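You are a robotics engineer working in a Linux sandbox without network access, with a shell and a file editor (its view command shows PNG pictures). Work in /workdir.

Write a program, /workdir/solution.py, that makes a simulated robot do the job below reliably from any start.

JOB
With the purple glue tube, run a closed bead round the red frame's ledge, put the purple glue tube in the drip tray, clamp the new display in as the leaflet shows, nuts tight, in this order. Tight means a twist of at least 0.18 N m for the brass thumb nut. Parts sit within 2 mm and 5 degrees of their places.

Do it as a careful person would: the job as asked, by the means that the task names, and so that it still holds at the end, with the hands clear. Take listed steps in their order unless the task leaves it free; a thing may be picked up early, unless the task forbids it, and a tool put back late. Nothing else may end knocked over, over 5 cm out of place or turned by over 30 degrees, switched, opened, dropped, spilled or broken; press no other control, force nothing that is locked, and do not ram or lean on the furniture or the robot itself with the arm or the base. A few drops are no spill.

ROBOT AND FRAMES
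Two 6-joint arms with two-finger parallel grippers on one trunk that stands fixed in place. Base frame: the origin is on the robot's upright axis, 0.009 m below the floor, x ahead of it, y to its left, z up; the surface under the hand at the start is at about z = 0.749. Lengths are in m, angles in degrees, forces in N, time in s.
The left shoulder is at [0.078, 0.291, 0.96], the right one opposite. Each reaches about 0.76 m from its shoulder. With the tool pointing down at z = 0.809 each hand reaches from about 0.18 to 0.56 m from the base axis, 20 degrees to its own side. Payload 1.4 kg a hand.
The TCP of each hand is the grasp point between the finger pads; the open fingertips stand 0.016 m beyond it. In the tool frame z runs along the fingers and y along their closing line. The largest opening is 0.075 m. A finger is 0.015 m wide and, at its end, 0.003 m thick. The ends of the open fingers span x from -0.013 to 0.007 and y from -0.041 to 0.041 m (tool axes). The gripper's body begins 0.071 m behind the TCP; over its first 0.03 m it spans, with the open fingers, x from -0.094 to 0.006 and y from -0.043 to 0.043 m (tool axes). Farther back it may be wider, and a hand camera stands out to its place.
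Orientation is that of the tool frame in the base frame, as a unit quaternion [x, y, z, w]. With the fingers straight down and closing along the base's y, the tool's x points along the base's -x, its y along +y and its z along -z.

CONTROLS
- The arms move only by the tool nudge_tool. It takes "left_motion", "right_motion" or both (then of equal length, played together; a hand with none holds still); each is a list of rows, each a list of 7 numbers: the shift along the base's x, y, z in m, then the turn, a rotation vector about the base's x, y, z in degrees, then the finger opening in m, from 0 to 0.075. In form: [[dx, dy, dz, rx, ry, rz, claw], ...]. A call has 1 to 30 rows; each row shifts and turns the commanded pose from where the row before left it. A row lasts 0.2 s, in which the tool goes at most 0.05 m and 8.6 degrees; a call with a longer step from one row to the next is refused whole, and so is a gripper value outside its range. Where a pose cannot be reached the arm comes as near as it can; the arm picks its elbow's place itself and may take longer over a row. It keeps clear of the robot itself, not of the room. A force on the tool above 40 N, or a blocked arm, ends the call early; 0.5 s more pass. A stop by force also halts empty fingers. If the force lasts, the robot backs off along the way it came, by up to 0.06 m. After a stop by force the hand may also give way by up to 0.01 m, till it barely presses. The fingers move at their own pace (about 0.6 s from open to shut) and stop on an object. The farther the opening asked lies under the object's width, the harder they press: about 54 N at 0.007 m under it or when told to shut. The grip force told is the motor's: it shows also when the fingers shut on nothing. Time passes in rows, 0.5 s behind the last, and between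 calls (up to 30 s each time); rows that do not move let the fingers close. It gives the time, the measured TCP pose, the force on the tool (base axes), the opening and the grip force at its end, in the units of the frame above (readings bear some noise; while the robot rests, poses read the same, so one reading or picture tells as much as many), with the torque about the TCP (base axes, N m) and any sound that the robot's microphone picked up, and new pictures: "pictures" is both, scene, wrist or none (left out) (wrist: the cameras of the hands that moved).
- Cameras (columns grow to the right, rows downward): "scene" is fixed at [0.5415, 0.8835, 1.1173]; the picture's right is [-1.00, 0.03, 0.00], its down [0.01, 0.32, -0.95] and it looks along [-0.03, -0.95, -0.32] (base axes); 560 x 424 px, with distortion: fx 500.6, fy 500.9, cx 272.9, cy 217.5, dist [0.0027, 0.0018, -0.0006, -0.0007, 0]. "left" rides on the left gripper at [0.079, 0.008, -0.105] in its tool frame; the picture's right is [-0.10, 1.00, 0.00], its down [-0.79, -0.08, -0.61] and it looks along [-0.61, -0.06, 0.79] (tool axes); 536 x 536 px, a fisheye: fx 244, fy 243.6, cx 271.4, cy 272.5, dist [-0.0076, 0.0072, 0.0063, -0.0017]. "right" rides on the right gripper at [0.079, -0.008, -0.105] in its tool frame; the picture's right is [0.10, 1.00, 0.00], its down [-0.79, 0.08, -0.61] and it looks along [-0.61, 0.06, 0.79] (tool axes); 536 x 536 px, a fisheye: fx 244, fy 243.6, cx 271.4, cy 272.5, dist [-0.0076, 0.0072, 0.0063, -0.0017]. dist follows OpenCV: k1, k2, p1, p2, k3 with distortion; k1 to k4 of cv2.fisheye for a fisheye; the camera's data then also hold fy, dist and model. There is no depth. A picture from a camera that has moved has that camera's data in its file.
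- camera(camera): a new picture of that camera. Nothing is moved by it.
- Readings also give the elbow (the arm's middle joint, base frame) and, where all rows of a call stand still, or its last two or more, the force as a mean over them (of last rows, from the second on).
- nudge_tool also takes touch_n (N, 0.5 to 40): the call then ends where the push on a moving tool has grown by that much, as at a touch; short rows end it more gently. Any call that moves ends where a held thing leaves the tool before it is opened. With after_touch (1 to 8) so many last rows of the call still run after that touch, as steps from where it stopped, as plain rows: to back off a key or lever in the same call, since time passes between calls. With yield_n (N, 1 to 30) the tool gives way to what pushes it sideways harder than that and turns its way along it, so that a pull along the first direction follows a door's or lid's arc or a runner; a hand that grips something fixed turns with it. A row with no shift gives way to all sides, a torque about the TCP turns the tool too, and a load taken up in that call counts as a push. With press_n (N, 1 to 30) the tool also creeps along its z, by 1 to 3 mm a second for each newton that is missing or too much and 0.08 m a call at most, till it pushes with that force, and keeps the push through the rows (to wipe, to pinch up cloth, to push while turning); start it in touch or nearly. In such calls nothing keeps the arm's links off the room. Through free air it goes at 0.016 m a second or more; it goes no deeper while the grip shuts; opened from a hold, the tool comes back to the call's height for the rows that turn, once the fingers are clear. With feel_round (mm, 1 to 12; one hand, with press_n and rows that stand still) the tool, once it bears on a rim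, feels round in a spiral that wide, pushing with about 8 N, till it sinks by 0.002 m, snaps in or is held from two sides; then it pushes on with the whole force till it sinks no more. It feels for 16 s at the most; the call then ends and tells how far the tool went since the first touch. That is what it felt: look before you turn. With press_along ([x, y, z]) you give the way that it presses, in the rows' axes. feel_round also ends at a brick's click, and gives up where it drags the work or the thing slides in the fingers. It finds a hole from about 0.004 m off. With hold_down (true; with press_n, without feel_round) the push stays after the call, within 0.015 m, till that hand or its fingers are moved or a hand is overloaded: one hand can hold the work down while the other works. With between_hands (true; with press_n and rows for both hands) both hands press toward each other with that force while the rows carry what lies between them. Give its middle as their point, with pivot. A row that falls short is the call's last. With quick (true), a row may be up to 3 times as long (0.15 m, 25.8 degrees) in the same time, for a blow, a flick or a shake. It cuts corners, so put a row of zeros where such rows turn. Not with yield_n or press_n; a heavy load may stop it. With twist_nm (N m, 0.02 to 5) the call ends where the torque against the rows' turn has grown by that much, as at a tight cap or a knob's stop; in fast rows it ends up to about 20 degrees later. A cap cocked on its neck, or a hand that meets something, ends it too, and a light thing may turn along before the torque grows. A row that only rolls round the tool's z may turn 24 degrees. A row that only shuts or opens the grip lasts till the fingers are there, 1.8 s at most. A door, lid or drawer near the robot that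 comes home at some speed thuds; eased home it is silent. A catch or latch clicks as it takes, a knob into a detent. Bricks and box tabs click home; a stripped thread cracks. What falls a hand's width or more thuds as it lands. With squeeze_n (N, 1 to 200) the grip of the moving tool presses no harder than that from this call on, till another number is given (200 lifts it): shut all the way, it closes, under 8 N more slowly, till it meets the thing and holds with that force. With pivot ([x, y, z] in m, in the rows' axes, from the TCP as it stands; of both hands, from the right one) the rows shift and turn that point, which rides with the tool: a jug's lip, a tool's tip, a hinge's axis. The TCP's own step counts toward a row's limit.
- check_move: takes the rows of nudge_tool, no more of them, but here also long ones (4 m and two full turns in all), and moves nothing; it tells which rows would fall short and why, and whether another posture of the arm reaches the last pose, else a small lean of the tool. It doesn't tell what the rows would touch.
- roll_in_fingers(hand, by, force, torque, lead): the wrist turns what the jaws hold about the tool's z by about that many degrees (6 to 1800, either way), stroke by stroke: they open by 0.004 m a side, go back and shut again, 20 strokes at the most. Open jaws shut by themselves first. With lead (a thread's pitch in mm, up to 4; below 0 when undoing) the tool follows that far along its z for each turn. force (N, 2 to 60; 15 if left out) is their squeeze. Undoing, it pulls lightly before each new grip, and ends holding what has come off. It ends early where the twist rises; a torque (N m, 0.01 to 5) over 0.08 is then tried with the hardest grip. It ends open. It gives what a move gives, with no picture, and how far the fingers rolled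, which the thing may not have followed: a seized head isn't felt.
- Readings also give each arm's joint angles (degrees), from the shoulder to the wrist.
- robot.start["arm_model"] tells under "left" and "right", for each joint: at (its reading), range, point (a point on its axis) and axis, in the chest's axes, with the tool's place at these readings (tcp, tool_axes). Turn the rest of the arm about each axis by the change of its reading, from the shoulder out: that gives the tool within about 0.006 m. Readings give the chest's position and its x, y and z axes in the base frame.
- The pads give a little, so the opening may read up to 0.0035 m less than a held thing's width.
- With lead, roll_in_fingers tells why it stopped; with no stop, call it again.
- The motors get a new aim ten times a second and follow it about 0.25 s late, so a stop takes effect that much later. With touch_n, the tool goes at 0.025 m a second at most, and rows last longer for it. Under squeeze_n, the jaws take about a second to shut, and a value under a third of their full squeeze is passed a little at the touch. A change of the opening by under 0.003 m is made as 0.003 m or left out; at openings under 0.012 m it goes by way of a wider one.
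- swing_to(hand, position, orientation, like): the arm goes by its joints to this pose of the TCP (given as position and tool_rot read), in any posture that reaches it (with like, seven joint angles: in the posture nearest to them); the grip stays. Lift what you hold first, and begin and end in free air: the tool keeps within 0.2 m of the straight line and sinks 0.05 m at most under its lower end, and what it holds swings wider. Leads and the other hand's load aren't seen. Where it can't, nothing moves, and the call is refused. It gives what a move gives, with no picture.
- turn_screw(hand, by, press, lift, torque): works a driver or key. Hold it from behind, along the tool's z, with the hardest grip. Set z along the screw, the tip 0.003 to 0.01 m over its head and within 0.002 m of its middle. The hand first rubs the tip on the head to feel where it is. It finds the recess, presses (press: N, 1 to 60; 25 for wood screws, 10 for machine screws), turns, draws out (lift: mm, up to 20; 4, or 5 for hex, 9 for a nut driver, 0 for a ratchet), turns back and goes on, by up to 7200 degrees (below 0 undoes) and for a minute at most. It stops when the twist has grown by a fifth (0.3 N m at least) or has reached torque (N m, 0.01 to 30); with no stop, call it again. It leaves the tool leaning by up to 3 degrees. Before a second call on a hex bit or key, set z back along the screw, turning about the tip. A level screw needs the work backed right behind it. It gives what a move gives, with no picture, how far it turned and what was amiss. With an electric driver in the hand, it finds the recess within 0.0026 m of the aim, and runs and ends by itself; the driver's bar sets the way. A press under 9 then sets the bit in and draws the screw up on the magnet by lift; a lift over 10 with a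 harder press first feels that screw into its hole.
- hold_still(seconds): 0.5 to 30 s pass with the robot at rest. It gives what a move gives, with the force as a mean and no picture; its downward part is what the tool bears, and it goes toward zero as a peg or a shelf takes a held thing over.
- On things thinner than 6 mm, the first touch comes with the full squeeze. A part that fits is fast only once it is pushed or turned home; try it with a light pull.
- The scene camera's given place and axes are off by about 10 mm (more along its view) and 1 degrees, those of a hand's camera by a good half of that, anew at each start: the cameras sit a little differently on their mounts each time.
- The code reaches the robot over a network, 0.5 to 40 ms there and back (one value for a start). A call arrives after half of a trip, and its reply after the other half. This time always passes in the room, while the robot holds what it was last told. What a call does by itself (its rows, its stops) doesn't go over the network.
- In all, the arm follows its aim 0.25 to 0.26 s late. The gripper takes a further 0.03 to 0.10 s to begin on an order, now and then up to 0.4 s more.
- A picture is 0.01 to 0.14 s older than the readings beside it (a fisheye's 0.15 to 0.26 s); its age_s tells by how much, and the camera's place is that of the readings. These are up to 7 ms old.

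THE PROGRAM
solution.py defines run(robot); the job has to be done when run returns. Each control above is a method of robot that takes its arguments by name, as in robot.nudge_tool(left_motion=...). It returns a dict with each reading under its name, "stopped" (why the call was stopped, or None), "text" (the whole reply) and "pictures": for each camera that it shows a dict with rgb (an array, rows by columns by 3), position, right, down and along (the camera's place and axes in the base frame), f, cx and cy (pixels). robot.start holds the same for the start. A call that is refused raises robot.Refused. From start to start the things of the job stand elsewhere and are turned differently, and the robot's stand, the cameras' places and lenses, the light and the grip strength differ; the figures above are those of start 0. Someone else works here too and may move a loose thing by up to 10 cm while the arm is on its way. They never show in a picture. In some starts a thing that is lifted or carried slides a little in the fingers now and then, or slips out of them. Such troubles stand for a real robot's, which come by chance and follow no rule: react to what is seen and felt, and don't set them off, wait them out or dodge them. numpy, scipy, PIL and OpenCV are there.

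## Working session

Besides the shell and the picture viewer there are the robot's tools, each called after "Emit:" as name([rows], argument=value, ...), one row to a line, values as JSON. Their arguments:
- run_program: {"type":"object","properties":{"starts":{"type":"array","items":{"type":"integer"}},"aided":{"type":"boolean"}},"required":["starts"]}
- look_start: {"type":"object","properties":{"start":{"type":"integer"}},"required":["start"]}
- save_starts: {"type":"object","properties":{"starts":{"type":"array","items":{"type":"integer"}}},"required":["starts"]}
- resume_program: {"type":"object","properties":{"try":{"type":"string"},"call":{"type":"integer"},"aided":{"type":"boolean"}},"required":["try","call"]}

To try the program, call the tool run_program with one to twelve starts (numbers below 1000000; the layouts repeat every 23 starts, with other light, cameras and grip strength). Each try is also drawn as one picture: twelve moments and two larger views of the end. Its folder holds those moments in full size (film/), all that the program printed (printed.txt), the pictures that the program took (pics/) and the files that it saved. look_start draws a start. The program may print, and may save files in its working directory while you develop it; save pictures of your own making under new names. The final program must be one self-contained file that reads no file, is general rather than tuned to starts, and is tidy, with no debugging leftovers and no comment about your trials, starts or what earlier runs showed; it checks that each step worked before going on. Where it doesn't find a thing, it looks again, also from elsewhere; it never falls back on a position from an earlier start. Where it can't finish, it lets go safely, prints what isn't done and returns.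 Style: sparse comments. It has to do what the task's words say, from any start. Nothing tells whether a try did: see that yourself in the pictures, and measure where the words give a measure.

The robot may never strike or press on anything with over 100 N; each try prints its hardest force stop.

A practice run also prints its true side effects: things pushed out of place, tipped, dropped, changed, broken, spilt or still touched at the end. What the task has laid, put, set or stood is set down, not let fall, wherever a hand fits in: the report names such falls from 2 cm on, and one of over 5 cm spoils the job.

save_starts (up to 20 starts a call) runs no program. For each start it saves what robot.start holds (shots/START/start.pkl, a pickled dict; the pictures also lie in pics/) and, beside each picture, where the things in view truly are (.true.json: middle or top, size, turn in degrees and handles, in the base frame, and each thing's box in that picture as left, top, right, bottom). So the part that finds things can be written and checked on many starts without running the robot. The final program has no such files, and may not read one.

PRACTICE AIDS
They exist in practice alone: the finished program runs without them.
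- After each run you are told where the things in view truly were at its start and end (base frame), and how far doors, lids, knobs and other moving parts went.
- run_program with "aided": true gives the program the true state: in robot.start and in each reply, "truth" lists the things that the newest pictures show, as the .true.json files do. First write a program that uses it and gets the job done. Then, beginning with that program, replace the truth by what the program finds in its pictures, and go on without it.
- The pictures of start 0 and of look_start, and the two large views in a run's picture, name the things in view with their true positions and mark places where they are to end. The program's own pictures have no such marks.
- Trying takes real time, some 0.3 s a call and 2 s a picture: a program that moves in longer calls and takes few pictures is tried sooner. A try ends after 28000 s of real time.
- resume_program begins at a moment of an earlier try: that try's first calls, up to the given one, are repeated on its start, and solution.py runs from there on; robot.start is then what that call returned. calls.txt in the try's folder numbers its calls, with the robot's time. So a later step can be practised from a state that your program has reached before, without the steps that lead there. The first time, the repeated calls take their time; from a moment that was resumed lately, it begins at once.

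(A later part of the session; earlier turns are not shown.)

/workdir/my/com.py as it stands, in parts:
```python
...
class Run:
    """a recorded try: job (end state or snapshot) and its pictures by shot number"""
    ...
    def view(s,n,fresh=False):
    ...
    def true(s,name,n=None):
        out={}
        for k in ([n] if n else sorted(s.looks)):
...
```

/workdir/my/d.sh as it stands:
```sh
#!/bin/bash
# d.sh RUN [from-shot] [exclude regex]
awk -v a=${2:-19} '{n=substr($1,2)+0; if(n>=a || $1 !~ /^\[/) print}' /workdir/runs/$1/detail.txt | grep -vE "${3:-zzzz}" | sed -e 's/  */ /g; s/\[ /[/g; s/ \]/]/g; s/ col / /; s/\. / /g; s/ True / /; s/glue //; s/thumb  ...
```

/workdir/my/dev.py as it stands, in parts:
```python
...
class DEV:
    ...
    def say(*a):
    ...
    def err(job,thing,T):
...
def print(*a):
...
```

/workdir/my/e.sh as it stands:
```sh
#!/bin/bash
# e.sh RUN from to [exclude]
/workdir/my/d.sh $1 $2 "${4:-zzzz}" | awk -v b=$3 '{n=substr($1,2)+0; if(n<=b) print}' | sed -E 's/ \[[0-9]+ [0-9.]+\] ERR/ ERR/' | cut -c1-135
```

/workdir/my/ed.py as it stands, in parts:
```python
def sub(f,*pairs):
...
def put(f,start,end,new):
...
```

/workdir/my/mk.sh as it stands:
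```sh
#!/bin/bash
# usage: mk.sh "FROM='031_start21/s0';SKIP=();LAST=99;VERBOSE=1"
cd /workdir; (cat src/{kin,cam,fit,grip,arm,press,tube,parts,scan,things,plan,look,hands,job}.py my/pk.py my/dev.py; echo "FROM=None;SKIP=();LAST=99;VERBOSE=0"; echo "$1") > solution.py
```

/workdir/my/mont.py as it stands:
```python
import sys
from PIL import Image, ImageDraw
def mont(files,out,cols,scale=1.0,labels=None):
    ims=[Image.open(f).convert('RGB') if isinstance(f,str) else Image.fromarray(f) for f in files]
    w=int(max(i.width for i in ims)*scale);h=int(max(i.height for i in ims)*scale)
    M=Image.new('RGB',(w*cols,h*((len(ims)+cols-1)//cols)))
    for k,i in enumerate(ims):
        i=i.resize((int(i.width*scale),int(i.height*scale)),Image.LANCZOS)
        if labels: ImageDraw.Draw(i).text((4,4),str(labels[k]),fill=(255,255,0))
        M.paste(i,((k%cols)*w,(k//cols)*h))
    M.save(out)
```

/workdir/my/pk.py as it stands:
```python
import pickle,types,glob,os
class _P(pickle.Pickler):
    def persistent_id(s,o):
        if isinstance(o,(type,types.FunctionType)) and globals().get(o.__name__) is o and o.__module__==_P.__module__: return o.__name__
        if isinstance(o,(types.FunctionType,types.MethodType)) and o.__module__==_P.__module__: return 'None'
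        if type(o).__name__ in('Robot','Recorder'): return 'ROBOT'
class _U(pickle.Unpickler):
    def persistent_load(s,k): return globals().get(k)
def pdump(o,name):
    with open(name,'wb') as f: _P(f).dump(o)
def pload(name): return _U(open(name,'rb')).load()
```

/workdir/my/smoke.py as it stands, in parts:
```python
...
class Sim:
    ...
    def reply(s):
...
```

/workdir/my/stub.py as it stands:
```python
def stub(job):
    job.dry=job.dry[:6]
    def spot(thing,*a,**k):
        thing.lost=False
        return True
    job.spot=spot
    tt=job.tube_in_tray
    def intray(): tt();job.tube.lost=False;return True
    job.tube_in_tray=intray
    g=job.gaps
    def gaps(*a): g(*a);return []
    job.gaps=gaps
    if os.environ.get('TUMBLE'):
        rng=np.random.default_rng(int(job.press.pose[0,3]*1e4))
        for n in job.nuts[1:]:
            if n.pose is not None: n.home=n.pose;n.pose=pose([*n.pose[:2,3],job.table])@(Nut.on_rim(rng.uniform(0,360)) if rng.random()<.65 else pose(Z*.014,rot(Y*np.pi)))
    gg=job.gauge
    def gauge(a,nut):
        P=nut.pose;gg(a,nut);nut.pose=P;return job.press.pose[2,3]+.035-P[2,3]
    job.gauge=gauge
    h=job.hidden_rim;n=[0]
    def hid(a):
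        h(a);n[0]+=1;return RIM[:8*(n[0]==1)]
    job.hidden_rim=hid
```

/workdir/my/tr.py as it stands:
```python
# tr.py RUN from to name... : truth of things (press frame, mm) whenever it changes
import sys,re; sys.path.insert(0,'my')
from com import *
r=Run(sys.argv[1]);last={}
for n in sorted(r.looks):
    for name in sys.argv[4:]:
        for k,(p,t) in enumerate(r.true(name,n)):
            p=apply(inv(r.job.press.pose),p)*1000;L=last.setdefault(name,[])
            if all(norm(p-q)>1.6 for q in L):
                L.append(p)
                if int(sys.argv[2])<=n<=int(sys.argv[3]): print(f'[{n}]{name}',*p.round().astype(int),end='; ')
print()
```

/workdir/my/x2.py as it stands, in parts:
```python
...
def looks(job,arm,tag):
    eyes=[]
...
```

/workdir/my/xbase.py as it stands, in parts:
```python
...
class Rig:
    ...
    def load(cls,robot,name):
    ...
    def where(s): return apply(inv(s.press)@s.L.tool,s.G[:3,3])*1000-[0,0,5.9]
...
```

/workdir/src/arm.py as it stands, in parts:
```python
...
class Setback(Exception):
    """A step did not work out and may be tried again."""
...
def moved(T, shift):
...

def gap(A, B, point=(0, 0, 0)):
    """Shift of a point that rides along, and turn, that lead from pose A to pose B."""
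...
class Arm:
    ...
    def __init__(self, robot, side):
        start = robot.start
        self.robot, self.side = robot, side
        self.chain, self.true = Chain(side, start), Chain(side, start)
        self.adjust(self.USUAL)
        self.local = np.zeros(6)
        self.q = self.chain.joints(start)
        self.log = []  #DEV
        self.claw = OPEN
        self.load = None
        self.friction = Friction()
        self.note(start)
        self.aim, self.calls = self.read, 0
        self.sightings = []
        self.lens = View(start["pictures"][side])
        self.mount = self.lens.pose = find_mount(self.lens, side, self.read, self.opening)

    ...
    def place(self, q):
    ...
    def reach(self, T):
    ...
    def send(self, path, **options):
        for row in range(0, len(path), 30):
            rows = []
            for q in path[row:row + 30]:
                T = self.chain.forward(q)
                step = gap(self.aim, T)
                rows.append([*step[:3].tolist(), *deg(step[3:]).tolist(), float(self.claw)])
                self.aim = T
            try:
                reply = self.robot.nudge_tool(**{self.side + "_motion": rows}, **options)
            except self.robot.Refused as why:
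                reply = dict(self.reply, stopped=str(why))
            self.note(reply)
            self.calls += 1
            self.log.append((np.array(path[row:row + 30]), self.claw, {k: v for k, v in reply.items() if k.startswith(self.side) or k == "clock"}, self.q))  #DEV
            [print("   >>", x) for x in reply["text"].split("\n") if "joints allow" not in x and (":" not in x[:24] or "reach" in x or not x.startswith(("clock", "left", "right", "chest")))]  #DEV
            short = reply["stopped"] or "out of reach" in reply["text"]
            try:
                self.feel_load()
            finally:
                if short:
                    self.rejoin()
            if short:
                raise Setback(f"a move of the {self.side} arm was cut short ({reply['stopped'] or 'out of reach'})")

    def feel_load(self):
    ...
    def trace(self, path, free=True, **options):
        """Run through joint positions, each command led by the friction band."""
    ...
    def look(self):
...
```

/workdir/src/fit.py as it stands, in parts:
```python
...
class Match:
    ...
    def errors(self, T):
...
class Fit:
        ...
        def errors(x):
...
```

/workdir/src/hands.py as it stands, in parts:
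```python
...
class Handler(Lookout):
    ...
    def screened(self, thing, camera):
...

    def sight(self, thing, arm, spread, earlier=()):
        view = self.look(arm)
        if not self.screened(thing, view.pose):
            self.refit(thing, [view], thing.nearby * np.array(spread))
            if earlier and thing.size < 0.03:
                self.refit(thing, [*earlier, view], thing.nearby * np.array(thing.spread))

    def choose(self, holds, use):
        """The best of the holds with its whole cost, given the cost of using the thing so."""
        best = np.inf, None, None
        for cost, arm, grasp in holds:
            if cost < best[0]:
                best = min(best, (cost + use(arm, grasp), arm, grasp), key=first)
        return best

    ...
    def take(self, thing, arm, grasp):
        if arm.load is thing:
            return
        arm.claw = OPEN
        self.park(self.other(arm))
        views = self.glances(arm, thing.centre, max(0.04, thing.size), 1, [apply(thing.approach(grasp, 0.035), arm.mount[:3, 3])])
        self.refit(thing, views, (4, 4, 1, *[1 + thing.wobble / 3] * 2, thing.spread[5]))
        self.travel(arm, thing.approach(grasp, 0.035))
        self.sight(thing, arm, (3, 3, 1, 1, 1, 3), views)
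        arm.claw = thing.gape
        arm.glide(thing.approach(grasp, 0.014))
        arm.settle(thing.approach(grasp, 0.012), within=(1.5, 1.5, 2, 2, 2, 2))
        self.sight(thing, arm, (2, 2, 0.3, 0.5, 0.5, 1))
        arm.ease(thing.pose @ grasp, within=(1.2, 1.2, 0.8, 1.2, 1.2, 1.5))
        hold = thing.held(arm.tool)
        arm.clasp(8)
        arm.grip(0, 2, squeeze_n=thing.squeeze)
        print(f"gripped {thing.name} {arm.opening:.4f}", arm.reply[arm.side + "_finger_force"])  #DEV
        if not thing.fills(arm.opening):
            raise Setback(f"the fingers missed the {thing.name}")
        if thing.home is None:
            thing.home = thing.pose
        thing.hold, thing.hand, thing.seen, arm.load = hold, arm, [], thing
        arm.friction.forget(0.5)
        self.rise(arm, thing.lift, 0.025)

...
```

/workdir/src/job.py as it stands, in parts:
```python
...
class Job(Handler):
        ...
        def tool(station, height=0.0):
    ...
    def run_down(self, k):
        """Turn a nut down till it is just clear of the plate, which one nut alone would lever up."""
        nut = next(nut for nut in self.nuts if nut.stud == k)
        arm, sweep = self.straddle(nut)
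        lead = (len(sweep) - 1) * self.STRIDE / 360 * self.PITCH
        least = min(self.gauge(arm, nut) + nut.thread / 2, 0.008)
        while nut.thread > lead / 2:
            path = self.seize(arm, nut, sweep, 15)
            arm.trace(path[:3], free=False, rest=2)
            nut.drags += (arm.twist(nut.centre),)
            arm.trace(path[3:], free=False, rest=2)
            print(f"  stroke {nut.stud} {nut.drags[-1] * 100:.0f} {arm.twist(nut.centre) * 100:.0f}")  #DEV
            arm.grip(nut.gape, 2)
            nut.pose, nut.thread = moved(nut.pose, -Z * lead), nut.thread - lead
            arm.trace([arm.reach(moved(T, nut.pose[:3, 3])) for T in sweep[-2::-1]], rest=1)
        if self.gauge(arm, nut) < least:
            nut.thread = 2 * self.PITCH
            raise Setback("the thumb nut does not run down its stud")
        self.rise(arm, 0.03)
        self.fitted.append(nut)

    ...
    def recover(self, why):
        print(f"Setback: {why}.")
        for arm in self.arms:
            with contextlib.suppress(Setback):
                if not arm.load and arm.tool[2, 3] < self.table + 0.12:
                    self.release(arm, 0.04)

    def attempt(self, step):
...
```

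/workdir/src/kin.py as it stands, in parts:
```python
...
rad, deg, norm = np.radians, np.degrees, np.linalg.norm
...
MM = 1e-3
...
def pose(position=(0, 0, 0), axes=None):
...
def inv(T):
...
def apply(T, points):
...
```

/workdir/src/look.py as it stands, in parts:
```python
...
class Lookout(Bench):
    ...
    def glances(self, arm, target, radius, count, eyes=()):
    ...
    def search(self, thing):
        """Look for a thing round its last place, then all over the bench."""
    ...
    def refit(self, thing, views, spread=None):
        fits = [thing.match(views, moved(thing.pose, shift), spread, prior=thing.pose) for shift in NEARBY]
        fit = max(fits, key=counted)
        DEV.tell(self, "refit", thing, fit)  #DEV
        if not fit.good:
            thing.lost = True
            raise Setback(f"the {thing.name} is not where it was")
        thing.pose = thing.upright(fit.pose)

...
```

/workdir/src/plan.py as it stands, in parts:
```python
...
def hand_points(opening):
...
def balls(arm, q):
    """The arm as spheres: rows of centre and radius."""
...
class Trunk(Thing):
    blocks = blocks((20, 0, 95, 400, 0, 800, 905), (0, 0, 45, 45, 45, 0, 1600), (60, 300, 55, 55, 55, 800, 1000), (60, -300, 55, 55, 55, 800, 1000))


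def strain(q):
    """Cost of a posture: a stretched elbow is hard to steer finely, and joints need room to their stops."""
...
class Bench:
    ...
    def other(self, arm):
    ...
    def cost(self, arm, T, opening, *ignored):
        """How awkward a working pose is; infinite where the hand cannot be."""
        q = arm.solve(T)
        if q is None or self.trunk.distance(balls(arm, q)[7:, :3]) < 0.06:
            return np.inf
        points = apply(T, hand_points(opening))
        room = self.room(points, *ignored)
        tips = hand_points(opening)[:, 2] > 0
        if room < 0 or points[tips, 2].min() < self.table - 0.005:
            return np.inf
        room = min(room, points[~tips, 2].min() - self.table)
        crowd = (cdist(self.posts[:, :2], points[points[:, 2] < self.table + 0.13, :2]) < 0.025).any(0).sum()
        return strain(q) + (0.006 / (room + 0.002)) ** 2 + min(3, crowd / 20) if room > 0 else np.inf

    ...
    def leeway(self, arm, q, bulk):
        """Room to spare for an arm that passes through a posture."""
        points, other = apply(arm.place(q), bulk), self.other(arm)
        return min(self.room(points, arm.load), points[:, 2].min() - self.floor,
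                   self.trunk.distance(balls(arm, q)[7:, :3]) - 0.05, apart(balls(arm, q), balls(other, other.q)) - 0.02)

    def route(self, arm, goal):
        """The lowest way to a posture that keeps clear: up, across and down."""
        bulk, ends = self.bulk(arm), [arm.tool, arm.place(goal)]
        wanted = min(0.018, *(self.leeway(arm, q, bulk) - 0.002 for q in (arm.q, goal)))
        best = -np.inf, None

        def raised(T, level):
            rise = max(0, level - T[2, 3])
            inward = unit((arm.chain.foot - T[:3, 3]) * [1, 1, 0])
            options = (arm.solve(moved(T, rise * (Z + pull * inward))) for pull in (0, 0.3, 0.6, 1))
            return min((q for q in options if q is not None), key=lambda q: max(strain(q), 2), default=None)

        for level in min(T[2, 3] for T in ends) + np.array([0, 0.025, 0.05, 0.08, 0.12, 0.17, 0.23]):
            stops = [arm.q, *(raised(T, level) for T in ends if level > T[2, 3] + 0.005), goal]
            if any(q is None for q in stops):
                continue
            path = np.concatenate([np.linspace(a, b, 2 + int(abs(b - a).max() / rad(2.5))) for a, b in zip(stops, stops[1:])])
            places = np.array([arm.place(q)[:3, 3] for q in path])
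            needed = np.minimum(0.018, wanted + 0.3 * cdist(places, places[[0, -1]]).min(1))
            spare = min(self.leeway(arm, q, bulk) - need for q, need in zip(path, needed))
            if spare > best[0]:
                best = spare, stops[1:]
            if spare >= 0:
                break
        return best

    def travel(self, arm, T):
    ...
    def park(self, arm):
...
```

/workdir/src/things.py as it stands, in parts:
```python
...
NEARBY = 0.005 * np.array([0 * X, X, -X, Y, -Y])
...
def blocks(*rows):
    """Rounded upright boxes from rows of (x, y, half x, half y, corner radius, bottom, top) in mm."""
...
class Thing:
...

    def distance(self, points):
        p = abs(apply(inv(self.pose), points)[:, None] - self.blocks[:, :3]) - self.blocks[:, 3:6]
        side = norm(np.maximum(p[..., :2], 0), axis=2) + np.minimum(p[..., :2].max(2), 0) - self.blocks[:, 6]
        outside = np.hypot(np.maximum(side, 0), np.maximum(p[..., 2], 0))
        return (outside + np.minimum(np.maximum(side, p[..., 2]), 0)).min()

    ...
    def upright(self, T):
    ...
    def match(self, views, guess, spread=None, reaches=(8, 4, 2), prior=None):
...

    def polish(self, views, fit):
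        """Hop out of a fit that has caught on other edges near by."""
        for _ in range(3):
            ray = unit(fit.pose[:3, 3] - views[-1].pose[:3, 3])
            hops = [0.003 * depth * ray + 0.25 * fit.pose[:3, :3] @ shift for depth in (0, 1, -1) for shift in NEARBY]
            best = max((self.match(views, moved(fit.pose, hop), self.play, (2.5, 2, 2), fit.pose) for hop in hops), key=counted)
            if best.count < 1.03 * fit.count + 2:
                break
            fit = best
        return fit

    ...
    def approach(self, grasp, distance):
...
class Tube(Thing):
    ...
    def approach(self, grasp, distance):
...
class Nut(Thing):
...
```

```bash
cd /workdir && my/mk.sh "
def EXP(job):
    rng=np.random.default_rng(1);out=[]
    for a in job.arms: job.travel(a,job.berth(a,80))
    for a in job.arms:
        s=np.sign(a.chain.foot[1]);job.travel(a,job.berth(a,-25,.36))
        for n in range(450):
            while 1:
                q=rng.uniform(Chain.LOW,Chain.HIGH);q[0]=-s*rad(rng.uniform(35,88)) if n%5 else s*rad(rng.uniform(-35,120))
                T=a.chain.forward(q);B=balls(a,q)
                if .74<T[2,3]<1.15 and T[2,2]<.3 and B[:,2].min()>.74 and job.trunk.distance(B[4:,:3])<.13 and (a.chain.inverse(T) is not None and abs(a.chain.inverse(T)-q).max()<1e-3): break
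            Q=np.linspace(a.q,q,21)[1:];P=[a.aim]+[a.chain.forward(x) for x in Q]
            rows=[[*gap(A,B)[:3].tolist(),*deg(gap(A,B)[3:]).tolist(),.075] for A,B in zip(P,P[1:])]
            try: r=a.robot.check_move(**{a.side+'_motion':rows})
            except a.robot.Refused as e: DEV.say(e);continue
            out.append((a.side,Q,r['text']))
        job.travel(a,job.berth(a,80))
    pdump(out,'chk.pkl')
"
```

```text
(no output)
```

Emit:
run_program(starts=[0], aided=true)

```text
start 0: the program ran to its end; ended at 51 s after 906 calls; force stops 0; side effects: none; picture: runs/046_start0/film.png
truly, at the start (base frame, m): purple glue tube middle [0.619, 0.012, 0.838], turned 13.0 degrees; red frame middle [0.506, 0.077, 0.764], turned 174.0 degrees; drip top [0.692, 0.205, 0.753], turned -94.0 degrees; new display middle [0.476, 0.345, 0.762], turned 170.0 degrees; rubber press pad middle [0.58, 0.328, 0.766], turned -100.0 degrees; clear press plate middle [0.507, -0.112, 0.779], turned 179.0 degrees; brass thumb nut middle [0.481, 0.203, 0.759], turned -50.0 degrees; brass thumb nut middle [0.707, 0.045, 0.756], turned -76.0 degrees; brass thumb nut middle [0.333, -0.117, 0.756], turned 22.0 degrees; brass thumb nut middle [0.5, -0.32, 0.756], turned -46.0 degrees; clamp rest middle [0.497, -0.158, 0.755], turned -96.0 degrees; display rest middle [0.525, 0.337, 0.755], turned -100.0 degrees; glue stand middle [0.619, 0.012, 0.78], turned -77.0 degrees; teal mister middle [0.489, -0.388, 0.803], turned -96.0 degrees
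truly, at the end (base frame, m): purple glue tube middle [0.619, 0.012, 0.838], turned 13.0 degrees; red frame middle [0.506, 0.077, 0.764], turned 174.0 degrees; drip top [0.692, 0.205, 0.753], turned -94.0 degrees; new display middle [0.476, 0.345, 0.762], turned 170.0 degrees; rubber press pad middle [0.58, 0.328, 0.766], turned -100.0 degrees; clear press plate middle [0.507, -0.112, 0.779], turned 179.0 degrees; brass thumb nut middle [0.481, 0.203, 0.759], turned -50.0 degrees; brass thumb nut middle [0.707, 0.045, 0.756], turned -76.0 degrees; brass thumb nut middle [0.333, -0.117, 0.756], turned 22.0 degrees; brass thumb nut middle [0.5, -0.32, 0.756], turned -46.0 degrees; cleaning caddy middle [0.361, -0.456, 0.766], turned -96.0 degrees; yellow lens brush middle [0.471, -0.467, 0.801], turned -96.0 degrees; orange squeegee middle [0.473, -0.543, 0.78], turned -76.0 degrees
 pics 0 cpu 5
```

```bash
cd /workdir && python - <<'EOF'
import sys,re,collections; sys.path.insert(0,'my')
from com import *
out=pload('runs/046_start0/chk.pkl')
c=collections.Counter(re.sub(r'[\d.]+','N',t)[:100] for _,_,t in out)
for k,v in c.most_common(6): print(v,k)
print([t for _,_,t in out if 'body' in t][3][:900])
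EOF
```

```text
453 every row is in reach
29 left hand would fall short: row N, N, N, N (row N: the arm would meet the robot's body; short by N m
28 left hand would fall short: row N, N, N (row N: the arm would meet the robot's body; short by N m an
26 right hand would fall short: row N, N, N, N, N (row N: the arm would meet the robot's body; short by
23 left hand would fall short: row N, N, N, N, N (row N: the arm would meet the robot's body; short by 
22 left hand would fall short: row N (row N: the arm would meet the robot's body; short by N m and N de
left hand would fall short: row 12, 13, 14, 15, 16, 17, 18, 19, 20 (row 12: the arm would meet the robot's body; short by 0.01 m and 1.0 degrees; no clear posture reaches the last pose from here)
```

```bash
cd /workdir && cat > my/tk.py <<'EOF'
import sys,re,collections; sys.path.insert(0,'my')
from com import *
out=pload('runs/046_start0/chk.pkl');job=pload('runs/046_start0/end.pkl');A={a.side:a for a in job.arms}
D=[]
for side,Q,t in out:
    m=re.search(r'short: row ([\d, ]+)\(row \d+: ([^;]*)',t)
    if m and 'body' not in m[2]: continue
    k=int(m[1].split(',')[0])-1 if m else 20
    D+=[(side,q,0) for q in Q[max(0,k-4):k]]
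    if m: D.append((side,Q[k],1))
B=np.array([balls(A[s],q) for s,q,_ in D]);y=np.array([d[2] for d in D]);Qs=np.array([d[1] for d in D]);sg=np.array([1 if d[0]=='left' else -1 for d in D])
def sd(P,bl):
    p=abs(P[...,None,:]-bl[:,:3])-bl[:,3:6]
    side=norm(np.maximum(p[...,:2],0),axis=-1)+np.minimum(p[...,:2].max(-1),0)-bl[:,6]
    return np.hypot(np.maximum(side,0),np.maximum(p[...,2],0))+np.minimum(np.maximum(side,p[...,2]),0)
if __name__=='__main__':
    print(collections.Counter(re.search(r'\(row \d+: ([^;]*)',t)[1] for _,_,t in out if 'short' in t))
    d=sd(B[...,:3],Trunk.blocks)-B[...,3:];d[:,:3]=1;d[:,:6,2:]=1
    f=d.reshape(len(d),-1);m=f.min(1)*1000
    print('ok',np.percentile(m[y==0],[0,1,5,25]),'bad',np.percentile(m[y==1],[5,25,50,75,90,95,100]),y.sum(),len(y))
    for i in np.flatnonzero(y==1)[np.argsort(-m[y==1])[:60:3]]: print(D[i][0][0],deg(Qs[i]).round(),round(m[i]),divmod(int(f[i].argmin()),4),(B[i,[3,7,9,15],:3]*1000).round().astype(int).tolist())
EOF
python my/tk.py
```

```text
Counter({"the arm would meet the robot's body": 426, 'the arm would meet the other arm': 21})
ok [-67.   -45.21 -19.94  22.83] bad [-45.09 -11.8   11.47  30.5   43.    49.47  59.57] 426 3942
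l [-37.  39.  32.  69.  18.  56.] 60 (11, 0) [[209, 186, 1164], [317, 103, 951], [272, 138, 904], [299, 267, 952]]
r [ 62.  54. -23.  77.  13. -13.] 57 (12, 0) [[169, -93, 1115], [281, 121, 1041], [270, 100, 970], [222, -31, 958]]
r [ 58.  69. -35.  59.  48. 108.] 55 (13, 0) [[200, -74, 1056], [325, 128, 970], [323, 126, 896], [243, 226, 955]]
r [50. 46. 18. 66. -9.  1.] 54 (13, 0) [[193, -139, 1145], [297, -14, 952], [267, -50, 895], [187, -156, 941]]
l [-45.  23.  51. -22. -58.  22.] 53 (12, 0) [[146, 214, 1204], [237, 124, 987], [270, 91, 929], [222, 117, 799]]
l [ 10.   4.  69.  20. -41. -59.] 53 (11, 0) [[99, 307, 1223], [226, 330, 1007], [223, 329, 933], [179, 201, 973]]
l [  8.  43.  40.  52. -31. -36.] 52 (13, 0) [[260, 327, 1152], [349, 338, 916], [297, 332, 863], [232, 231, 937]]
r [ 39.  29.  25.  56.  37. -48.] 50 (13, 0) [[175, -205, 1191], [323, -84, 1026], [303, -100, 957], [244, -211, 894]]
r [-25.  16.  53.  47.  23.  45.] 48 (11, 0) [[143, -339, 1214], [273, -400, 1007], [244, -386, 941], [209, -254, 974]]
r [ 48.  35.  14.  63.  22. -22.] 48 (13, 0) [[173, -173, 1177], [310, -19, 1032], [292, -39, 963], [222, -160, 948]]
l [-49.  33.  14.  72. -17.  36.] 46 (13, 0) [[168, 177, 1182], [307, 19, 1043], [283, 46, 978], [245, 181, 970]]
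l [-53.  31.  31.  49.   2.  31.] 46 (11, 0) [[154, 177, 1187], [256, 44, 999], [240, 64, 929], [220, 204, 926]]
r [ 54.  32.  28.  58.  -7. -17.] 44 (11, 0) [[154, -171, 1185], [257, -30, 1004], [237, -57, 938], [194, -190, 957]]
l [-43.  28.  27.  53. -14.  -7.] 43 (13, 0) [[166, 202, 1193], [305, 74, 1027], [287, 90, 956], [167, 163, 957]]
l [-39.  22.  48.  57.  30.  46.] 43 (11, 0) [[151, 225, 1205], [262, 135, 997], [228, 163, 938], [241, 291, 996]]
r [ 35.  32.  30.  55.  29. -46.] 42 (13, 0) [[191, -207, 1184], [328, -110, 996], [300, -129, 930], [235, -249, 894]]
l [-52.  14.  66. -30. -10.  61.] 42 (9, 0) [[113, 233, 1216], [175, 154, 984], [204, 117, 927], [282, 188, 833]]
l [ 22.  30.  51.  63. -48. -36.] 41 (11, 0) [[200, 355, 1190], [294, 393, 959], [239, 371, 914], [229, 272, 1015]]
l [-53.  23.  26.  63.  -0.  13.] 40 (12, 0) [[135, 202, 1203], [261, 38, 1057], [243, 60, 989], [182, 187, 992]]
l [-59.  27.  31.  73.  33. -28.] 40 (11, 0) [[134, 179, 1194], [227, 27, 1016], [201, 69, 960], [108, 172, 981]]
```

```bash
cd /workdir && cat > my/tk2.py <<'EOF'
import sys; sys.path.insert(0,'my')
from tk import *
from scipy.optimize import minimize
keep=deg(Qs[:,1:4].sum(1))<110
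B,y,Qs=B[keep],y[keep],Qs[keep];print(y.sum(),len(y))
def model(x):
    bl=blocks((0,0,x[0],x[1],0,x[8],x[2]),(0,0,x[3],x[3],x[3],0,1600),(x[6],x[7],x[4],x[4],x[4],800,x[5]),(x[6],-x[7],x[4],x[4],x[4],800,x[5]))
    d=sd(B[:,7:,:3],bl)-B[:,7:,3:];return d.reshape(len(d),-1)*1000
def loss(x):
    m=model(x).min(1);return (np.logaddexp(0,np.where(y==1,m,-m)/4)*np.where(y==1,5,1)).sum()
best=min((minimize(loss,np.array([115,400,905,45,55,1000,60,300,800.])+np.random.default_rng(k).normal(0,20,9)*(k>0),method='Powell',options={'maxfev':1200}) for k in range(3)),key=lambda r:r.fun)
print(best.x,best.fun);f=model(best.x);m=f.min(1)
print('ok',np.percentile(m[y==0],[0,1,5,25]),'bad',np.percentile(m[y==1],[5,25,50,75,90,95,100]))
for i in [*np.flatnonzero(y==1)[np.argsort(-m[y==1])[:12]],*np.flatnonzero(y==0)[np.argsort(m[y==0])[:8]]]: print(y[i],deg(Qs[i]).round(),round(m[i]),divmod(int(f[i].argmin())+28,4),(B[i,7+f[i].argmin()//4,:3]*1000).round())
EOF
python my/tk2.py
```

```text
253 3144
[ 166.68  432.65  857.25    1.34   63.23 1000.57   62.37  299.04  792.23] 1134.8437078178658
ok [-36.71 -18.87  -3.73  21.1 ] bad [-38.22 -23.04 -13.1   -4.41   2.91   8.83  41.33]
1 [ 62. -27.  46.  73.  51.  -5.] 41 (15, 3) [  40. -271. 1064.]
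1 [-68. 108. -71. -80.  71. -86.] 35 (7, 0) [ 251. -165.  780.]
1 [-75. -50.  58. -16. -68.   6.] 31 (12, 1) [ -11.   77. 1147.]
1 [-67.  -5.  42.  63. -62. -78.] 17 (12, 1) [  16.   61. 1016.]
1 [ 23. -19.  48.  78.  30. -89.] 14 (11, 2) [163. 395. 995.]
1 [-75. -21.  50.  32. -47. -20.] 12 (12, 1) [ 14.  57. 989.]
1 [-67.  15.  38.  20. -54. -69.] 12 (11, 0) [118. -23. 931.]
1 [-60. -29.  42.  75. -53.  30.] 12 (15, 2) [  79.  268. 1035.]
1 [-80.  -3.  51. -22. -24. -65.] 11 (14, 1) [  26.    8. 1012.]
1 [-38. -27.  45.  79. -31.  10.] 10 (12, 3) [  97. -412.  989.]
1 [ 73. -22.  48.  75. -27.   7.] 10 (12, 3) [ 148. -218.  964.]
1 [ 92.  41.  64. -23. -65. -64.] 9 (11, 0) [134. 504. 796.]
0 [-19. -57.  48.  82. -16.  24.] -37 (12, 2) [117. 253. 997.]
0 [-59.  46.   7.  -1. -60. -26.] -36 (13, 0) [ 161. -171.  847.]
0 [101. -43.  74.  62. -63. -46.] -33 (9, 2) [  45.  376. 1006.]
0 [ 59. -36.  73.  62. -70. -44.] -29 (9, 2) [ 104.  372. 1000.]
0 [-56.  58.  13.  -8. -64. -88.] -28 (13, 0) [ 161. -147.  791.]
0 [64. 25. 16. 29. 16. 51.] -28 (13, 0) [167.  96. 859.]
0 [ 42. -71.  79.  35. -15. -53.] -26 (9, 3) [ 117. -249. 1023.]
0 [74. 25. 20.  6. -3. 63.] -25 (13, 0) [167. 169. 862.]
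```

```bash
cd /workdir && my/e.sh 044_start50 319 341 anchor | cut -c1-150 | head -48; python my/tr.py 044_start50 315 345 nut
```

```text
[319] gauge nut 77 0.79 d [0.2 0.2 -0 -0 0 -0.] at [-49.8 -65.8 25.7 -0 0 2.6] ERR [-0.3 0.8 0.7]
[319] == step 9 nut 2 down to the plate 1834.1 cpu 146
[319] choose nut left cost 0.3 q [-47 27 37 22 1 -2.]
[320] refit nut 89 0.94 d [-0.7 -2.6 0.1 1.8 1.6 -0.] at [-146.6 22.6 -11.1 1.8 1.6 2.6] ERR [-0.4 -1.5 0.9]
[321] refit nut 0 0.00 False d [0 0 0 0 0 0.] at [-146.6 22.6 -11.1 0 0 2.6] ERR [20.1 61.3 0.9]
[321] Setback: the nut is not where it was.
[321] choose nut right cost 0.6 q [1 41 14 21 -0 2.]
[322] refit nut 83 0.86 d [-10.3 0.7 1.5 3.6 2 0.] at [80.5 -372.7 -9.5 3.6 2 3.] ERR [-12.6 1.2 2.5]
[323] refit nut 75 0.79 d [8.2 -3.6 1.2 0.1 -0.8 0.4] at [88.9 -376 -8.3 0.1 -0.8 3.5] ERR [-4.6 -1.6 3.7]
[323] refit nut 152 0.79 d [-5.1 -0 3.9 0.7 0 0.] at [83.8 -376.2 -4.4 0.7 0 3.5] ERR [-9.5 -1.9 7.6]
[324] refit nut 61 0.64 d [-0.7 0.8 -0.1 -0.1 0.2 -0.] at [83 -375.4 -4.6 -0.1 0.2 3.4] ERR [-10.3 -1 7.4]
[324] >> stopped in row 3 (right hand): the held thing left the tool; the commanded pose is now the measured one
[324] Setback: a move of the right arm was cut short (stopped in row 3 (right hand): the held thing left the tool; the commanded pose i
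[324] choose nut right cost 0.6 q [1 38 17 21 -0 2.]
[325] refit nut 82 0.85 d [3.2 0.2 0.3 1.2 1.3 0.] at [86.2 -375.1 -4.2 1.2 1.3 3.4] ERR [-8.9 -2 7.8]
[326] refit nut 64 0.67 d [0.7 -0.4 -0.7 -0.2 -0.5 0.1] at [86.9 -375.5 -4.9 -0.2 -0.5 3.5] ERR [-8.4 -2.2 7.1]
[326] refit nut 147 0.76 d [-0.6 0.4 0.5 0.9 0.2 0.] at [86.3 -375.1 -4.4 0.9 0.2 3.5] ERR [-8.9 -2 7.5]
[327] refit nut 61 0.64 d [-1.5 0.1 -0.1 -0.1 -0.1 -0.] at [84.8 -375.2 -4.6 -0 -0.1 3.5] ERR [-10.5 -1.9 7.4]
[327] >> stopped in row 3 (right hand): the held thing left the tool; the commanded pose is now the measured one
[327] Setback: a move of the right arm was cut short (stopped in row 3 (right hand): the held thing left the tool; the commanded pose i
[327] choose nut right cost 0.6 q [1 39 16 21 -0 2.]
[328] refit nut 86 0.89 d [4 -0.4 0.3 1 1.2 -0.] at [88.8 -375.3 -4.3 1 1.2 3.5] ERR [-9.4 -1.4 7.7]
[329] refit nut 65 0.68 d [1 -0.2 -0.9 -0.2 -0.5 -0.1] at [89.8 -375.5 -5.2 -0.2 -0.5 3.4] ERR [-8.6 -1.5 6.8]
[329] refit nut 148 0.77 d [-0.9 0.3 0.7 0.7 0.2 0.] at [88.9 -375.3 -4.5 0.7 0.2 3.4] ERR [-9.4 -1.3 7.5]
[330] refit nut 62 0.65 d [-1.2 -0.3 -0.1 -0 -0.1 -0.] at [87.7 -375.7 -4.6 -0 -0.1 3.4] ERR [-10.6 -1.6 7.4]
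[330] >> stopped in row 3 (right hand): the held thing left the tool; the commanded pose is now the measured one
[330] Setback: a move of the right arm was cut short (stopped in row 3 (right hand): the held thing left the tool; the commanded pose i
[330] choose nut right cost 0.6 q [0 39 15 21 -0 2.]
[331] refit nut 71 0.74 d [9 4.4 -0.6 -3.6 0.5 -0.] at [96.5 -370.9 -5.3 -3.6 0.4 3.4] ERR [-2.8 3.6 6.7]
[332] refit nut 71 0.75 d [-4 -3.7 -1 0.1 -0.9 -0.] at [92.7 -374.7 -6.2 0.1 -0.9 3.3] ERR [-6.7 -0.8 5.8]
[332] refit nut 156 0.80 d [4.6 -0.8 -3.5 -4.4 -5 -0.] at [97.3 -375.3 -9.7 -4.3 -5 3.3] ERR [-2.7 -0.8 2.2]
[333] refit nut 79 0.82 d [-0.8 0.3 0.1 0.2 -0.1 0.] at [96.5 -375 -9.7 0.2 -0.1 3.5] ERR [-2.9 -1.1 2.3]
[333] gripped nut 0.0250 27.1
[333] >> stopped in row 8 (right hand): the held thing left the tool; the commanded pose is now the measured one
[333] Setback: the nut slipped out of the fingers.
[337] spot nut 243 0.63 d [0 0 0 -3.3 -6.5 -0.2] at [94.9 -374 -10.7 -3.2 -6.5 2.6] ERR [-2.2 0.5 1.2]
[337] choose nut right cost 0.6 q [1 41 13 22 -0 3.]
[338] refit nut 86 0.89 d [-0.6 -0.9 0.5 2.7 2.2 0.] at [94.4 -375 -10.2 2.6 2.2 2.8] ERR [-1.7 -1.1 1.8]
[339] refit nut 76 0.78 d [-0.7 -0.3 0.8 0.3 -1.3 0.3] at [93.6 -375.3 -9.4 0.4 -1.3 3.2] ERR [-2.9 -1.2 2.6]
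[339] refit nut 148 0.77 d [1.4 0.4 -1 2.7 -2.8 -0.] at [95 -374.8 -10.3 2.7 -2.8 3.2] ERR [-1.7 -1 1.6]
[340] refit nut 75 0.78 d [-0.6 -0.2 0.2 0.1 -0.2 -0.] at [94.4 -375.1 -10.2 0.1 -0.2 3.1] ERR [-1.9 -0.9 1.8]
[340] gripped nut 0.0250 27.4
[340] bring cost 0.1 [38 52 -21 44 -4 12.]
[319]nut -49 -67 32; [321]nut -167 -39 -5; [325]nut 95 -373 -5; [328]nut 98 -374 -5; [341]nut 49 -66 62; [343]nut 52 -66 51; [345]nut 50 -65 44; 
```

```bash
cd /workdir && cat > my/np.py <<'EOF'
# nut pick estimates: depth error of single/two-view fits
import sys,re,glob; sys.path.insert(0,'my')
from com import *
rows=[]
for d in sorted(glob.glob('runs/044_*')+glob.glob('runs/043_*')):
    r=Run(d[5:]);L=open(d+'/detail.txt').read()
    for n in map(int,re.findall(r'\[(\d+)\] gripped thumb',L)):
        try:
            g,v,w=(r.view(k) for k in (n-2,n-1,n))
            p,t=min(r.true('nut',n-1),key=lambda x:norm(x[0]-w.tool[:3,3]))
        except Exception as e: continue
        nut=Nut();T=pose(p-Z*.007)
        def fit(vs,sp,T=T): return max((nut.match(vs,moved(T,s),sp,prior=T) for s in NEARBY),key=counted)
        f0=fit([v],(6,6,.01,1,1,.01));T=f0.pose
        if f0.support<.55: continue
        f1=fit([v],(8,8,8,3,3,.01),T);f2=fit([g,v],nut.spread,T);f3=fit([w],(8,8,8,3,3,.01),T);f4=fit([v,w],(8,8,8,3,3,.01),T)
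        rows.append([(f.pose[2,3]-T[2,3])*1000 for f in (f1,f2,f3,f4)])
R=np.array(rows);print(len(R));print(np.percentile(R,[0,5,25,50,75,95,100],axis=0).T);print(np.corrcoef(R.T));print(np.percentile(R[:,1]-R[:,0],[0,5,25,50,75,95,100]));print(R[np.argsort(-abs(R[:,1]))[:6]])
EOF
python my/np.py
```

```text
77
[[-1.08 -0.21  1.29  2.81  5.65  8.16  8.87]
 [-5.15 -1.85 -0.7   0.04  0.8   2.32  2.86]
 [-1.53  0.    1.09  2.1   4.67  7.17  8.55]
 [-5.21 -1.3   0.6   1.93  4.05  6.33  7.86]]
[[1.   0.21 0.89 0.78]
 [0.21 1.   0.26 0.27]
 [0.89 0.26 1.   0.87]
 [0.78 0.27 0.87 1.  ]]
[-10.17  -7.81  -5.95  -2.13  -1.23  -0.09   1.38]
[[-1.08 -5.15 -1.53 -5.21]
 [ 4.09  2.86  4.87  5.08]
 [ 3.25  2.84  3.54  1.18]
 [ 1.93 -2.67  1.74  1.25]
 [-0.5  -2.63  0.77  1.36]
 [ 1.63  2.55  2.5   3.16]]
```

```bash
cd /workdir && python - <<'EOF'
import sys; sys.path.insert(0,'my')
from com import *
r=Run('044_start50');job=r.job;P=inv(job.press.pose)
for n in (322,323,325,328,331,338):
    a,l=r.looks[n];v=r.view(n);T=P@v.pose
    print(n,a.side,T[:3,3]*1000,deg(v.q).round(),deg(gap(a.place(v.q),v.tool)[3:]),gap(a.place(v.q),v.tool)[:3]*1000)
for a in job.arms: print(a.side,deg(a.errors[:6]),a.errors[6:9]*1000,deg(a.errors[9:11]),a.errors[11]*1000,deg(a.local),len(a.sightings))
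print([deg(q).round().astype(int).tolist() for q,_,_ in job.arms[1].sightings])
EOF
```

```text
322 right [ 163.89 -462.    149.8 ] [  2.  59. -38.  72.  16. -80.] [ 0.02 -0.02  0.  ] [0.   0.02 0.1 ]
323 right [ -34.45 -384.24  111.35] [ 1. 34. 16. 26.  0.  2.] [ 0.02 -0.02  0.01] [-0.04  0.02  0.08]
325 right [ 178.77 -438.04  154.97] [  4.  56. -34.  77.  16. -98.] [ 0.02 -0.02  0.  ] [-0.    0.02  0.1 ]
328 right [ 180.28 -438.26  155.03] [  4.  56. -34.  76.  16. -98.] [ 0.02 -0.02  0.  ] [-0.    0.02  0.1 ]
331 right [  96.27 -248.37  144.31] [  4.  43.  -8.  64. -16. 103.] [ 0.02 -0.01 -0.  ] [-0.03  0.02  0.08]
338 right [ 129.68 -494.13  135.77] [  -2.   44.   -7.   63.   15. -105.] [ 0.02 -0.02 -0.  ] [-0.02  0.03  0.08]
left [ 1.41  0.12  0.11  3.26 -1.79  1.11] [26.46 14.77 -4.62] [ 0.03 -0.7 ] -1.319094600293902 [ 0.  0. -0. -0. -0.  0.] 19
right [ 0.96  0.72 -0.72 -5.68  0.4  -1.02] [-2.48 12.46  2.  ] [-0.49 -0.9 ] -1.5325059263463143 [ 0.    0.03 -0.03  0.02 -0.02  0.  ] 11
[[40, 36, -37, 66, 1, 0], [54, 12, -4, 77, 0, 0], [44, 32, -20, 53, 13, -20], [69, 15, 1, 48, -40, 52], [50, 33, -20, 54, -11, 21], [65, -4, 28, 42, -18, 34], [33, -10, 49, 24, 38, -43], [48, 48, -19, 42, -10, 21], [31, 10, 20, 23, 27, -25], [21, -4, 48, 6, 20, -17], [52, 41, -4, 59, 0, -107]]
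```

```bash
cd /workdir && cat my/ed.py && python - <<'EOF'
import sys; sys.path.insert(0,'my')
from ed import *
sub('things','''    def distance(self, points):
''','''    def distance(self, points, radii=0):
''','''        return (outside + np.minimum(np.maximum(side, p[..., 2]), 0)).min()''','''        return ((outside + np.minimum(np.maximum(side, p[..., 2]), 0)).min(1) - radii).min()''')
sub('plan','''    blocks = blocks((20, 0, 95, 400, 0, 800, 905), (0, 0, 45, 45, 45, 0, 1600), (60, 300, 55, 55, 55, 800, 1000), (60, -300, 55, 55, 55, 800, 1000))
''','''    blocks = blocks((0, 0, 167, 430, 0, 790, 860), (0, 0, 30, 30, 30, 0, 1600), *((62, y, 63, 63, 63, 800, 1000) for y in (300, -300)))

    def clearance(self, arm, q):
        """How far a posture keeps from the trunk, and from postures that proved too near it."""
        hand = balls(arm, q)[7:]
        return min([self.distance(hand[:, :3], hand[:, 3]), *(0.1 * abs(q - barred).max() - 0.008 for barred in arm.barred)])
''','''        if q is None or self.trunk.distance(balls(arm, q)[7:, :3]) < 0.06:
            return np.inf
''','''        if q is None or (clearance := self.trunk.clearance(arm, q)) < 0:
            return np.inf
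''','''        return strain(q) + (0.006 / (room + 0.002)) ** 2 + min(3, crowd / 20) if room > 0 else np.inf''',
'''        cramp = (0.006 / (abs(room) + 0.002)) ** 2 + max(0, 2.5 - clearance / 0.015) ** 2 + min(3, crowd / 20)
        return strain(q) + cramp if room > 0 else np.inf''',
'''self.trunk.distance(balls(arm, q)[7:, :3]) - 0.05, apart''','''self.trunk.clearance(arm, q), apart''',
'''            return min((q for q in options if q is not None), key=lambda q: max(strain(q), 2), default=None)''',
'''            return min((q for q in options if q is not None), default=None,
                       key=lambda q: max(strain(q), 2) + 500 * max(0, 0.02 - self.trunk.clearance(arm, q)))''',
'np.array([0, 0.025, 0.05, 0.08, 0.12, 0.17, 0.23])','np.array([0, 12, 25, 37, 50, 65, 80, 120, 170, 230]) * MM')
sub('arm','''        self.sightings = []
''','''        self.sightings, self.barred = [], []
''','''            try:
                self.feel_load()
''','''            if "robot's body" in reply["text"]:
                self.barred.append(self.q)
            try:
                self.feel_load()
''')
sub('look','''            with contextlib.suppress(Setback):
                if self.spot''','''            with contextlib.suppress(Setback):
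                if self.other(arm) in free:
                    self.park(self.other(arm))
                if self.spot''')
put('hands','    def sight(','    def choose(','''    def sight(self, thing, arm, spread, earlier=()):
        """Find a thing from the hand that is to take it; earlier views from other sides vote on how far off it is."""
        view = self.look(arm)
        if not self.screened(thing, view.pose):
            self.refit(thing, [view], thing.nearby * np.array(spread))
            fits = [thing.refound([other, view], thing.nearby * np.array(thing.spread)) for other in earlier]
            poses = np.array([*(fit.pose for fit in fits if fit.good), thing.pose])
            middles = poses[:, :3] @ [*thing.blocks[0, :3], 1]
            thing.pose = thing.upright(poses[cdist(middles, middles).sum(0).argmin()])
            DEV.say("votes", (middles - thing.centre).ravel() / MM, DEV.err(self, thing, thing.pose))  #DEV

''')
sub('hands','''        views = self.glances(arm, thing.centre, max(0.04, thing.size), 1, [apply(thing.approach(grasp, 0.035), arm.mount[:3, 3])])
        self.refit(thing, views, (4, 4, 1, *[1 + thing.wobble / 3] * 2, thing.spread[5]))
        self.travel(arm, thing.approach(grasp, 0.035))
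        self.sight(thing, arm, (3, 3, 1, 1, 1, 3), views)
''','''        small, eye = thing.size < 0.03, apply(thing.approach(grasp, 0.035), arm.mount[:3, 3])
        views = self.glances(arm, thing.centre, max(0.04, thing.size), 1 + small, [eye])
        self.refit(thing, views[-1:], (4, 4, 1, *[1 + thing.wobble / 3] * 2, thing.spread[5]))
        self.travel(arm, thing.approach(grasp, 0.035))
        self.sight(thing, arm, (3, 3, 1, 1, 1, 3), views if small else ())
        if apply(thing.pose @ grasp, hand_points(thing.gape))[:, 2].min() < self.table - 0.007:
            raise Setback(f"the {thing.name} lies too aslant for this grip")
''')
sub('look','''        fits = [thing.match(views, moved(thing.pose, shift), spread, prior=thing.pose) for shift in NEARBY]
        fit = max(fits, key=counted)
''','''        fit = thing.refound(views, spread)
''')
sub('things','''    def polish(self''','''    def refound(self, views, spread):
        return max((self.match(views, moved(self.pose, shift), spread, prior=self.pose) for shift in NEARBY), key=counted)

    def polish(self''')
sub('job','''            arm.trace([arm.reach(moved(T, nut.pose[:3, 3])) for T in sweep[-2::-1]], rest=1)
''','''            arch = np.interp(range(len(sweep)), [0, 1, len(sweep) - 3, len(sweep) - 1], [0.006, 0.012, 0.012, 0.002])
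            arm.trace([arm.reach(moved(T, nut.pose[:3, 3] + Z * lift)) for T, lift in zip(sweep[::-1], arch)], rest=1)
''')
EOF
grep -n "barred" src/*.py | head; cat my/pk.py
```

```text
def sub(f,*pairs):
    p=f'/workdir/src/{f}.py' if '/' not in f else '/workdir/'+f;s=open(p).read()
    for a,b in zip(pairs[::2],pairs[1::2]):
        assert s.count(a)==1,(f,s.count(a),a)
        s=s.replace(a,b)
    open(p,'w').write(s)
def put(f,start,end,new):
    p=f'/workdir/src/{f}.py' if '/' not in f else '/workdir/'+f;s=open(p).read();assert s.count(start)==1,(s.count(start),start);a=s.index(start);b=s.index(end,a+1) if end else len(s)
    open(p,'w').write(s[:a]+new+s[b:])
src/arm.py:132:        self.sightings, self.barred = [], []
src/arm.py:223:                self.barred.append(self.q)
src/plan.py:40:        return min([self.distance(hand[:, :3], hand[:, 3]), *(0.1 * abs(q - barred).max() - 0.008 for barred in arm.barred)])
import pickle,types,glob,os
class _P(pickle.Pickler):
    def persistent_id(s,o):
        if isinstance(o,(type,types.FunctionType)) and globals().get(o.__name__) is o and o.__module__==_P.__module__: return o.__name__
        if isinstance(o,(types.FunctionType,types.MethodType)) and o.__module__==_P.__module__: return 'None'
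        if type(o).__name__ in('Robot','Recorder'): return 'ROBOT'
class _U(pickle.Unpickler):
    def persistent_load(s,k): return globals().get(k)
def pdump(o,name):
    with open(name,'wb') as f: _P(f).dump(o)
def pload(name): return _U(open(name,'rb')).load()
```

```bash
cd /workdir && python - <<'EOF'
import sys; sys.path.insert(0,'my')
from ed import *
sub('plan','0.1 * abs(q - barred).max() - 0.008 for','0.1 * abs(q - barred).max() for','(clearance := self.trunk.clearance(arm, q)) < 0:','(clearance := self.trunk.clearance(arm, q)) < 0.003:')
sub('my/pk.py','''def pload(name): return _U(open(name,'rb')).load()''','''def pload(name):
    o=_U(open(name,'rb')).load()
    for a in getattr(o,'arms',[]): a.__dict__.setdefault('barred',[]);o.__dict__.setdefault('laps',0)
    return o''')
EOF
sed -i 's/    job.dry=job.dry\[:6\]/    job.dry=job.dry[:int(os.environ.get("DRY",6))]/' my/stub.py
(DRY=99 timeout 550 python my/smoke.py 044_start50 044_start62 044_start64 044_start46 > /tmp/a.txt 2>&1 &  DRY=99 timeout 550 python my/smoke.py 044_start59 044_start61 044_start48 044_start68 > /tmp/b.txt 2>&1; wait); tail -n 8 /tmp/a.txt /tmp/b.txt
```

```text
==> /tmp/a.txt <==
044_start50 533 565 643 700 778 844 1011 1072 1235 1303 1467 1540 1710 1779 cpu 31
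044_start62 541 571 650 701 788 866 1030 1092 1263 1325 1494 1563 1734 1800 cpu 30
044_start64 742 773 854 908 992 1067 1262 1328 1484 1543 1713 1777 1944 2015 cpu 29
044_start46 636 666 761 820 912 983 1153 1218 1381 1495 1686 1797 1966 2026 cpu 45

==> /tmp/b.txt <==
044_start59 781 810 904 959 1036 1102 1264 1329 1493 1552 1740 1852 2020 2079 cpu 39
044_start61 901 931 1015 1071 1154 1211 1398 1462 1628 1687 1853 1920 2091 2162 cpu 30
044_start48 749 779 862 911 990 1054 1219 1284 1455 1513 1682 1750 1918 1983 cpu 31
044_start68 1157 1187 1266 1320 1396 1465 1665 1738 1904 1962 2170 2238 2403 2476 cpu 31
```

```bash
cd /workdir && (DRY=99 timeout 570 python my/smoke.py 0 1 2 3 4 5 6 7 8 9 10 11 > /tmp/a.txt 2>&1 &  DRY=99 timeout 570 python my/smoke.py 12 13 14 15 16 17 18 19 20 21 22 > /tmp/b.txt 2>&1; wait); cat /tmp/a.txt /tmp/b.txt | awk '{if(NF==17) print $1,$2,$15; else print}' | tr '\n' ';'; grep -E "####|route|shunt" /tmp/smoke0/detail.txt /tmp/smoke12/detail.txt -h | cut -d' ' -f2- | tr -s ' ' | cut -c1-30 | tr '\n' ';'
```

```text
0 692 2039;1 767 2026;2 759 1989;3 623 2041;4 527 1747;5 675 2001;6 571 1807;7 686 1979;8 660 2065;9 610 1872;10 621 1862;11 564 1861;12 885 2207;13 601 1839;14 754 2002;15 1059 2332;16 542 1831;17 729 2000;18 699 1979;19 540 1808;20 537 1778;21 559 1809;22 536 1766;#### layout 0; route left spare -2;shunt 6 left [ 0. 0. 100. 39.2;#### layout 1; route left spare -1;#### layout 2; route left spare -1;#### layout 3; route left spare -1;shunt 6 right [ 0. 0. 100. 39.;shunt 6 right [ 0. 0. 100. 39.;#### layout 4; route left spare -1;#### layout 5; route left spare -2;shunt 6 right [ 0. 0. 100. 39.;#### layout 6; route left spare -1;#### layout 7; route left spare -1;#### layout 8; route left spare -2;shunt 6 right [ 0. 0. 100. 39.;shunt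 6 right [ 0. 0. 100. 39.;#### layout 9; route left spare -1;#### layout 10; route left spare -1;#### layout 11; route left spare -1;shunt 6 right [ 0. 0. 100. 32.;#### layout 12; route left spare -2;#### layout 13; route left spare -1;#### layout 14; route right spare -1;#### layout 15; route left spare -1;#### layout 16; route left spare -1;shunt 6 left [ 0. 0. 100. 28.4; route left spare -5;#### layout 17; route left spare -1;#### layout 18; route left spare -1;#### layout 19; route left spare -1;shunt 6 left [ 0. 0. 100. 32. ;#### layout 20; route left spare -1;#### layout 21; route left spare -1;#### layout 22; route left spare -1;
```

```bash
cd /workdir && grep -B2 -A1 "route" /tmp/smoke0/detail.txt | head -8 | cut -c1-120; cat my/wd.py
```

```text
[196] gripped display 0.0670 26.1
[196] bring cost 0.9 [ -18.   57.  -22.   53.  -10. -103.]
[196]    route left spare -2
[197] anchor right 300 0.95 [0. 0. 0.]
--
[508] gripped display 0.0670 26.1
[508] bring cost 1.0 [-38.  58. -25.  49. -13.  56.]
[508]    route left spare -1
import sys,re,glob; sys.path.insert(0,'my')
from com import *
for d in sorted(glob.glob('/workdir/runs/'+sys.argv[1])):
    r=Run(os.path.basename(d));L=[l.split() for l in open(d+'/detail.txt') if '] dose' in l];n=int(L[20][0][1:-1])
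    e=apply(inv(r.job.press.pose),r.view(n-1).pose[:3,3]);h=apply(inv(r.job.press.pose),r.view(n).pose[:3,3])-BEAD['at'][20]
    print(d[14:].replace('_start',':'),'W d%.0f el%.0f az%.0f | H az%.0f'%(norm(e)*1000,deg(math.asin(unit(e)[2])),deg(math.atan2(e[1],e[0])),deg(math.atan2(h[1],h[0]))),'doses',len(L),'F',L[0][3],max(float(l[3]) for l in L),'op',L[0][4],L[-1][4])
```

```bash
cd /workdir && python - <<'EOF'
import sys; sys.path.insert(0,'my')
from ed import *
sub('plan','if spare > best[0]:','if spare > best[0] + 0.002 or spare >= 0:')
EOF
my/mk.sh ""
```

```text
(no output)
```

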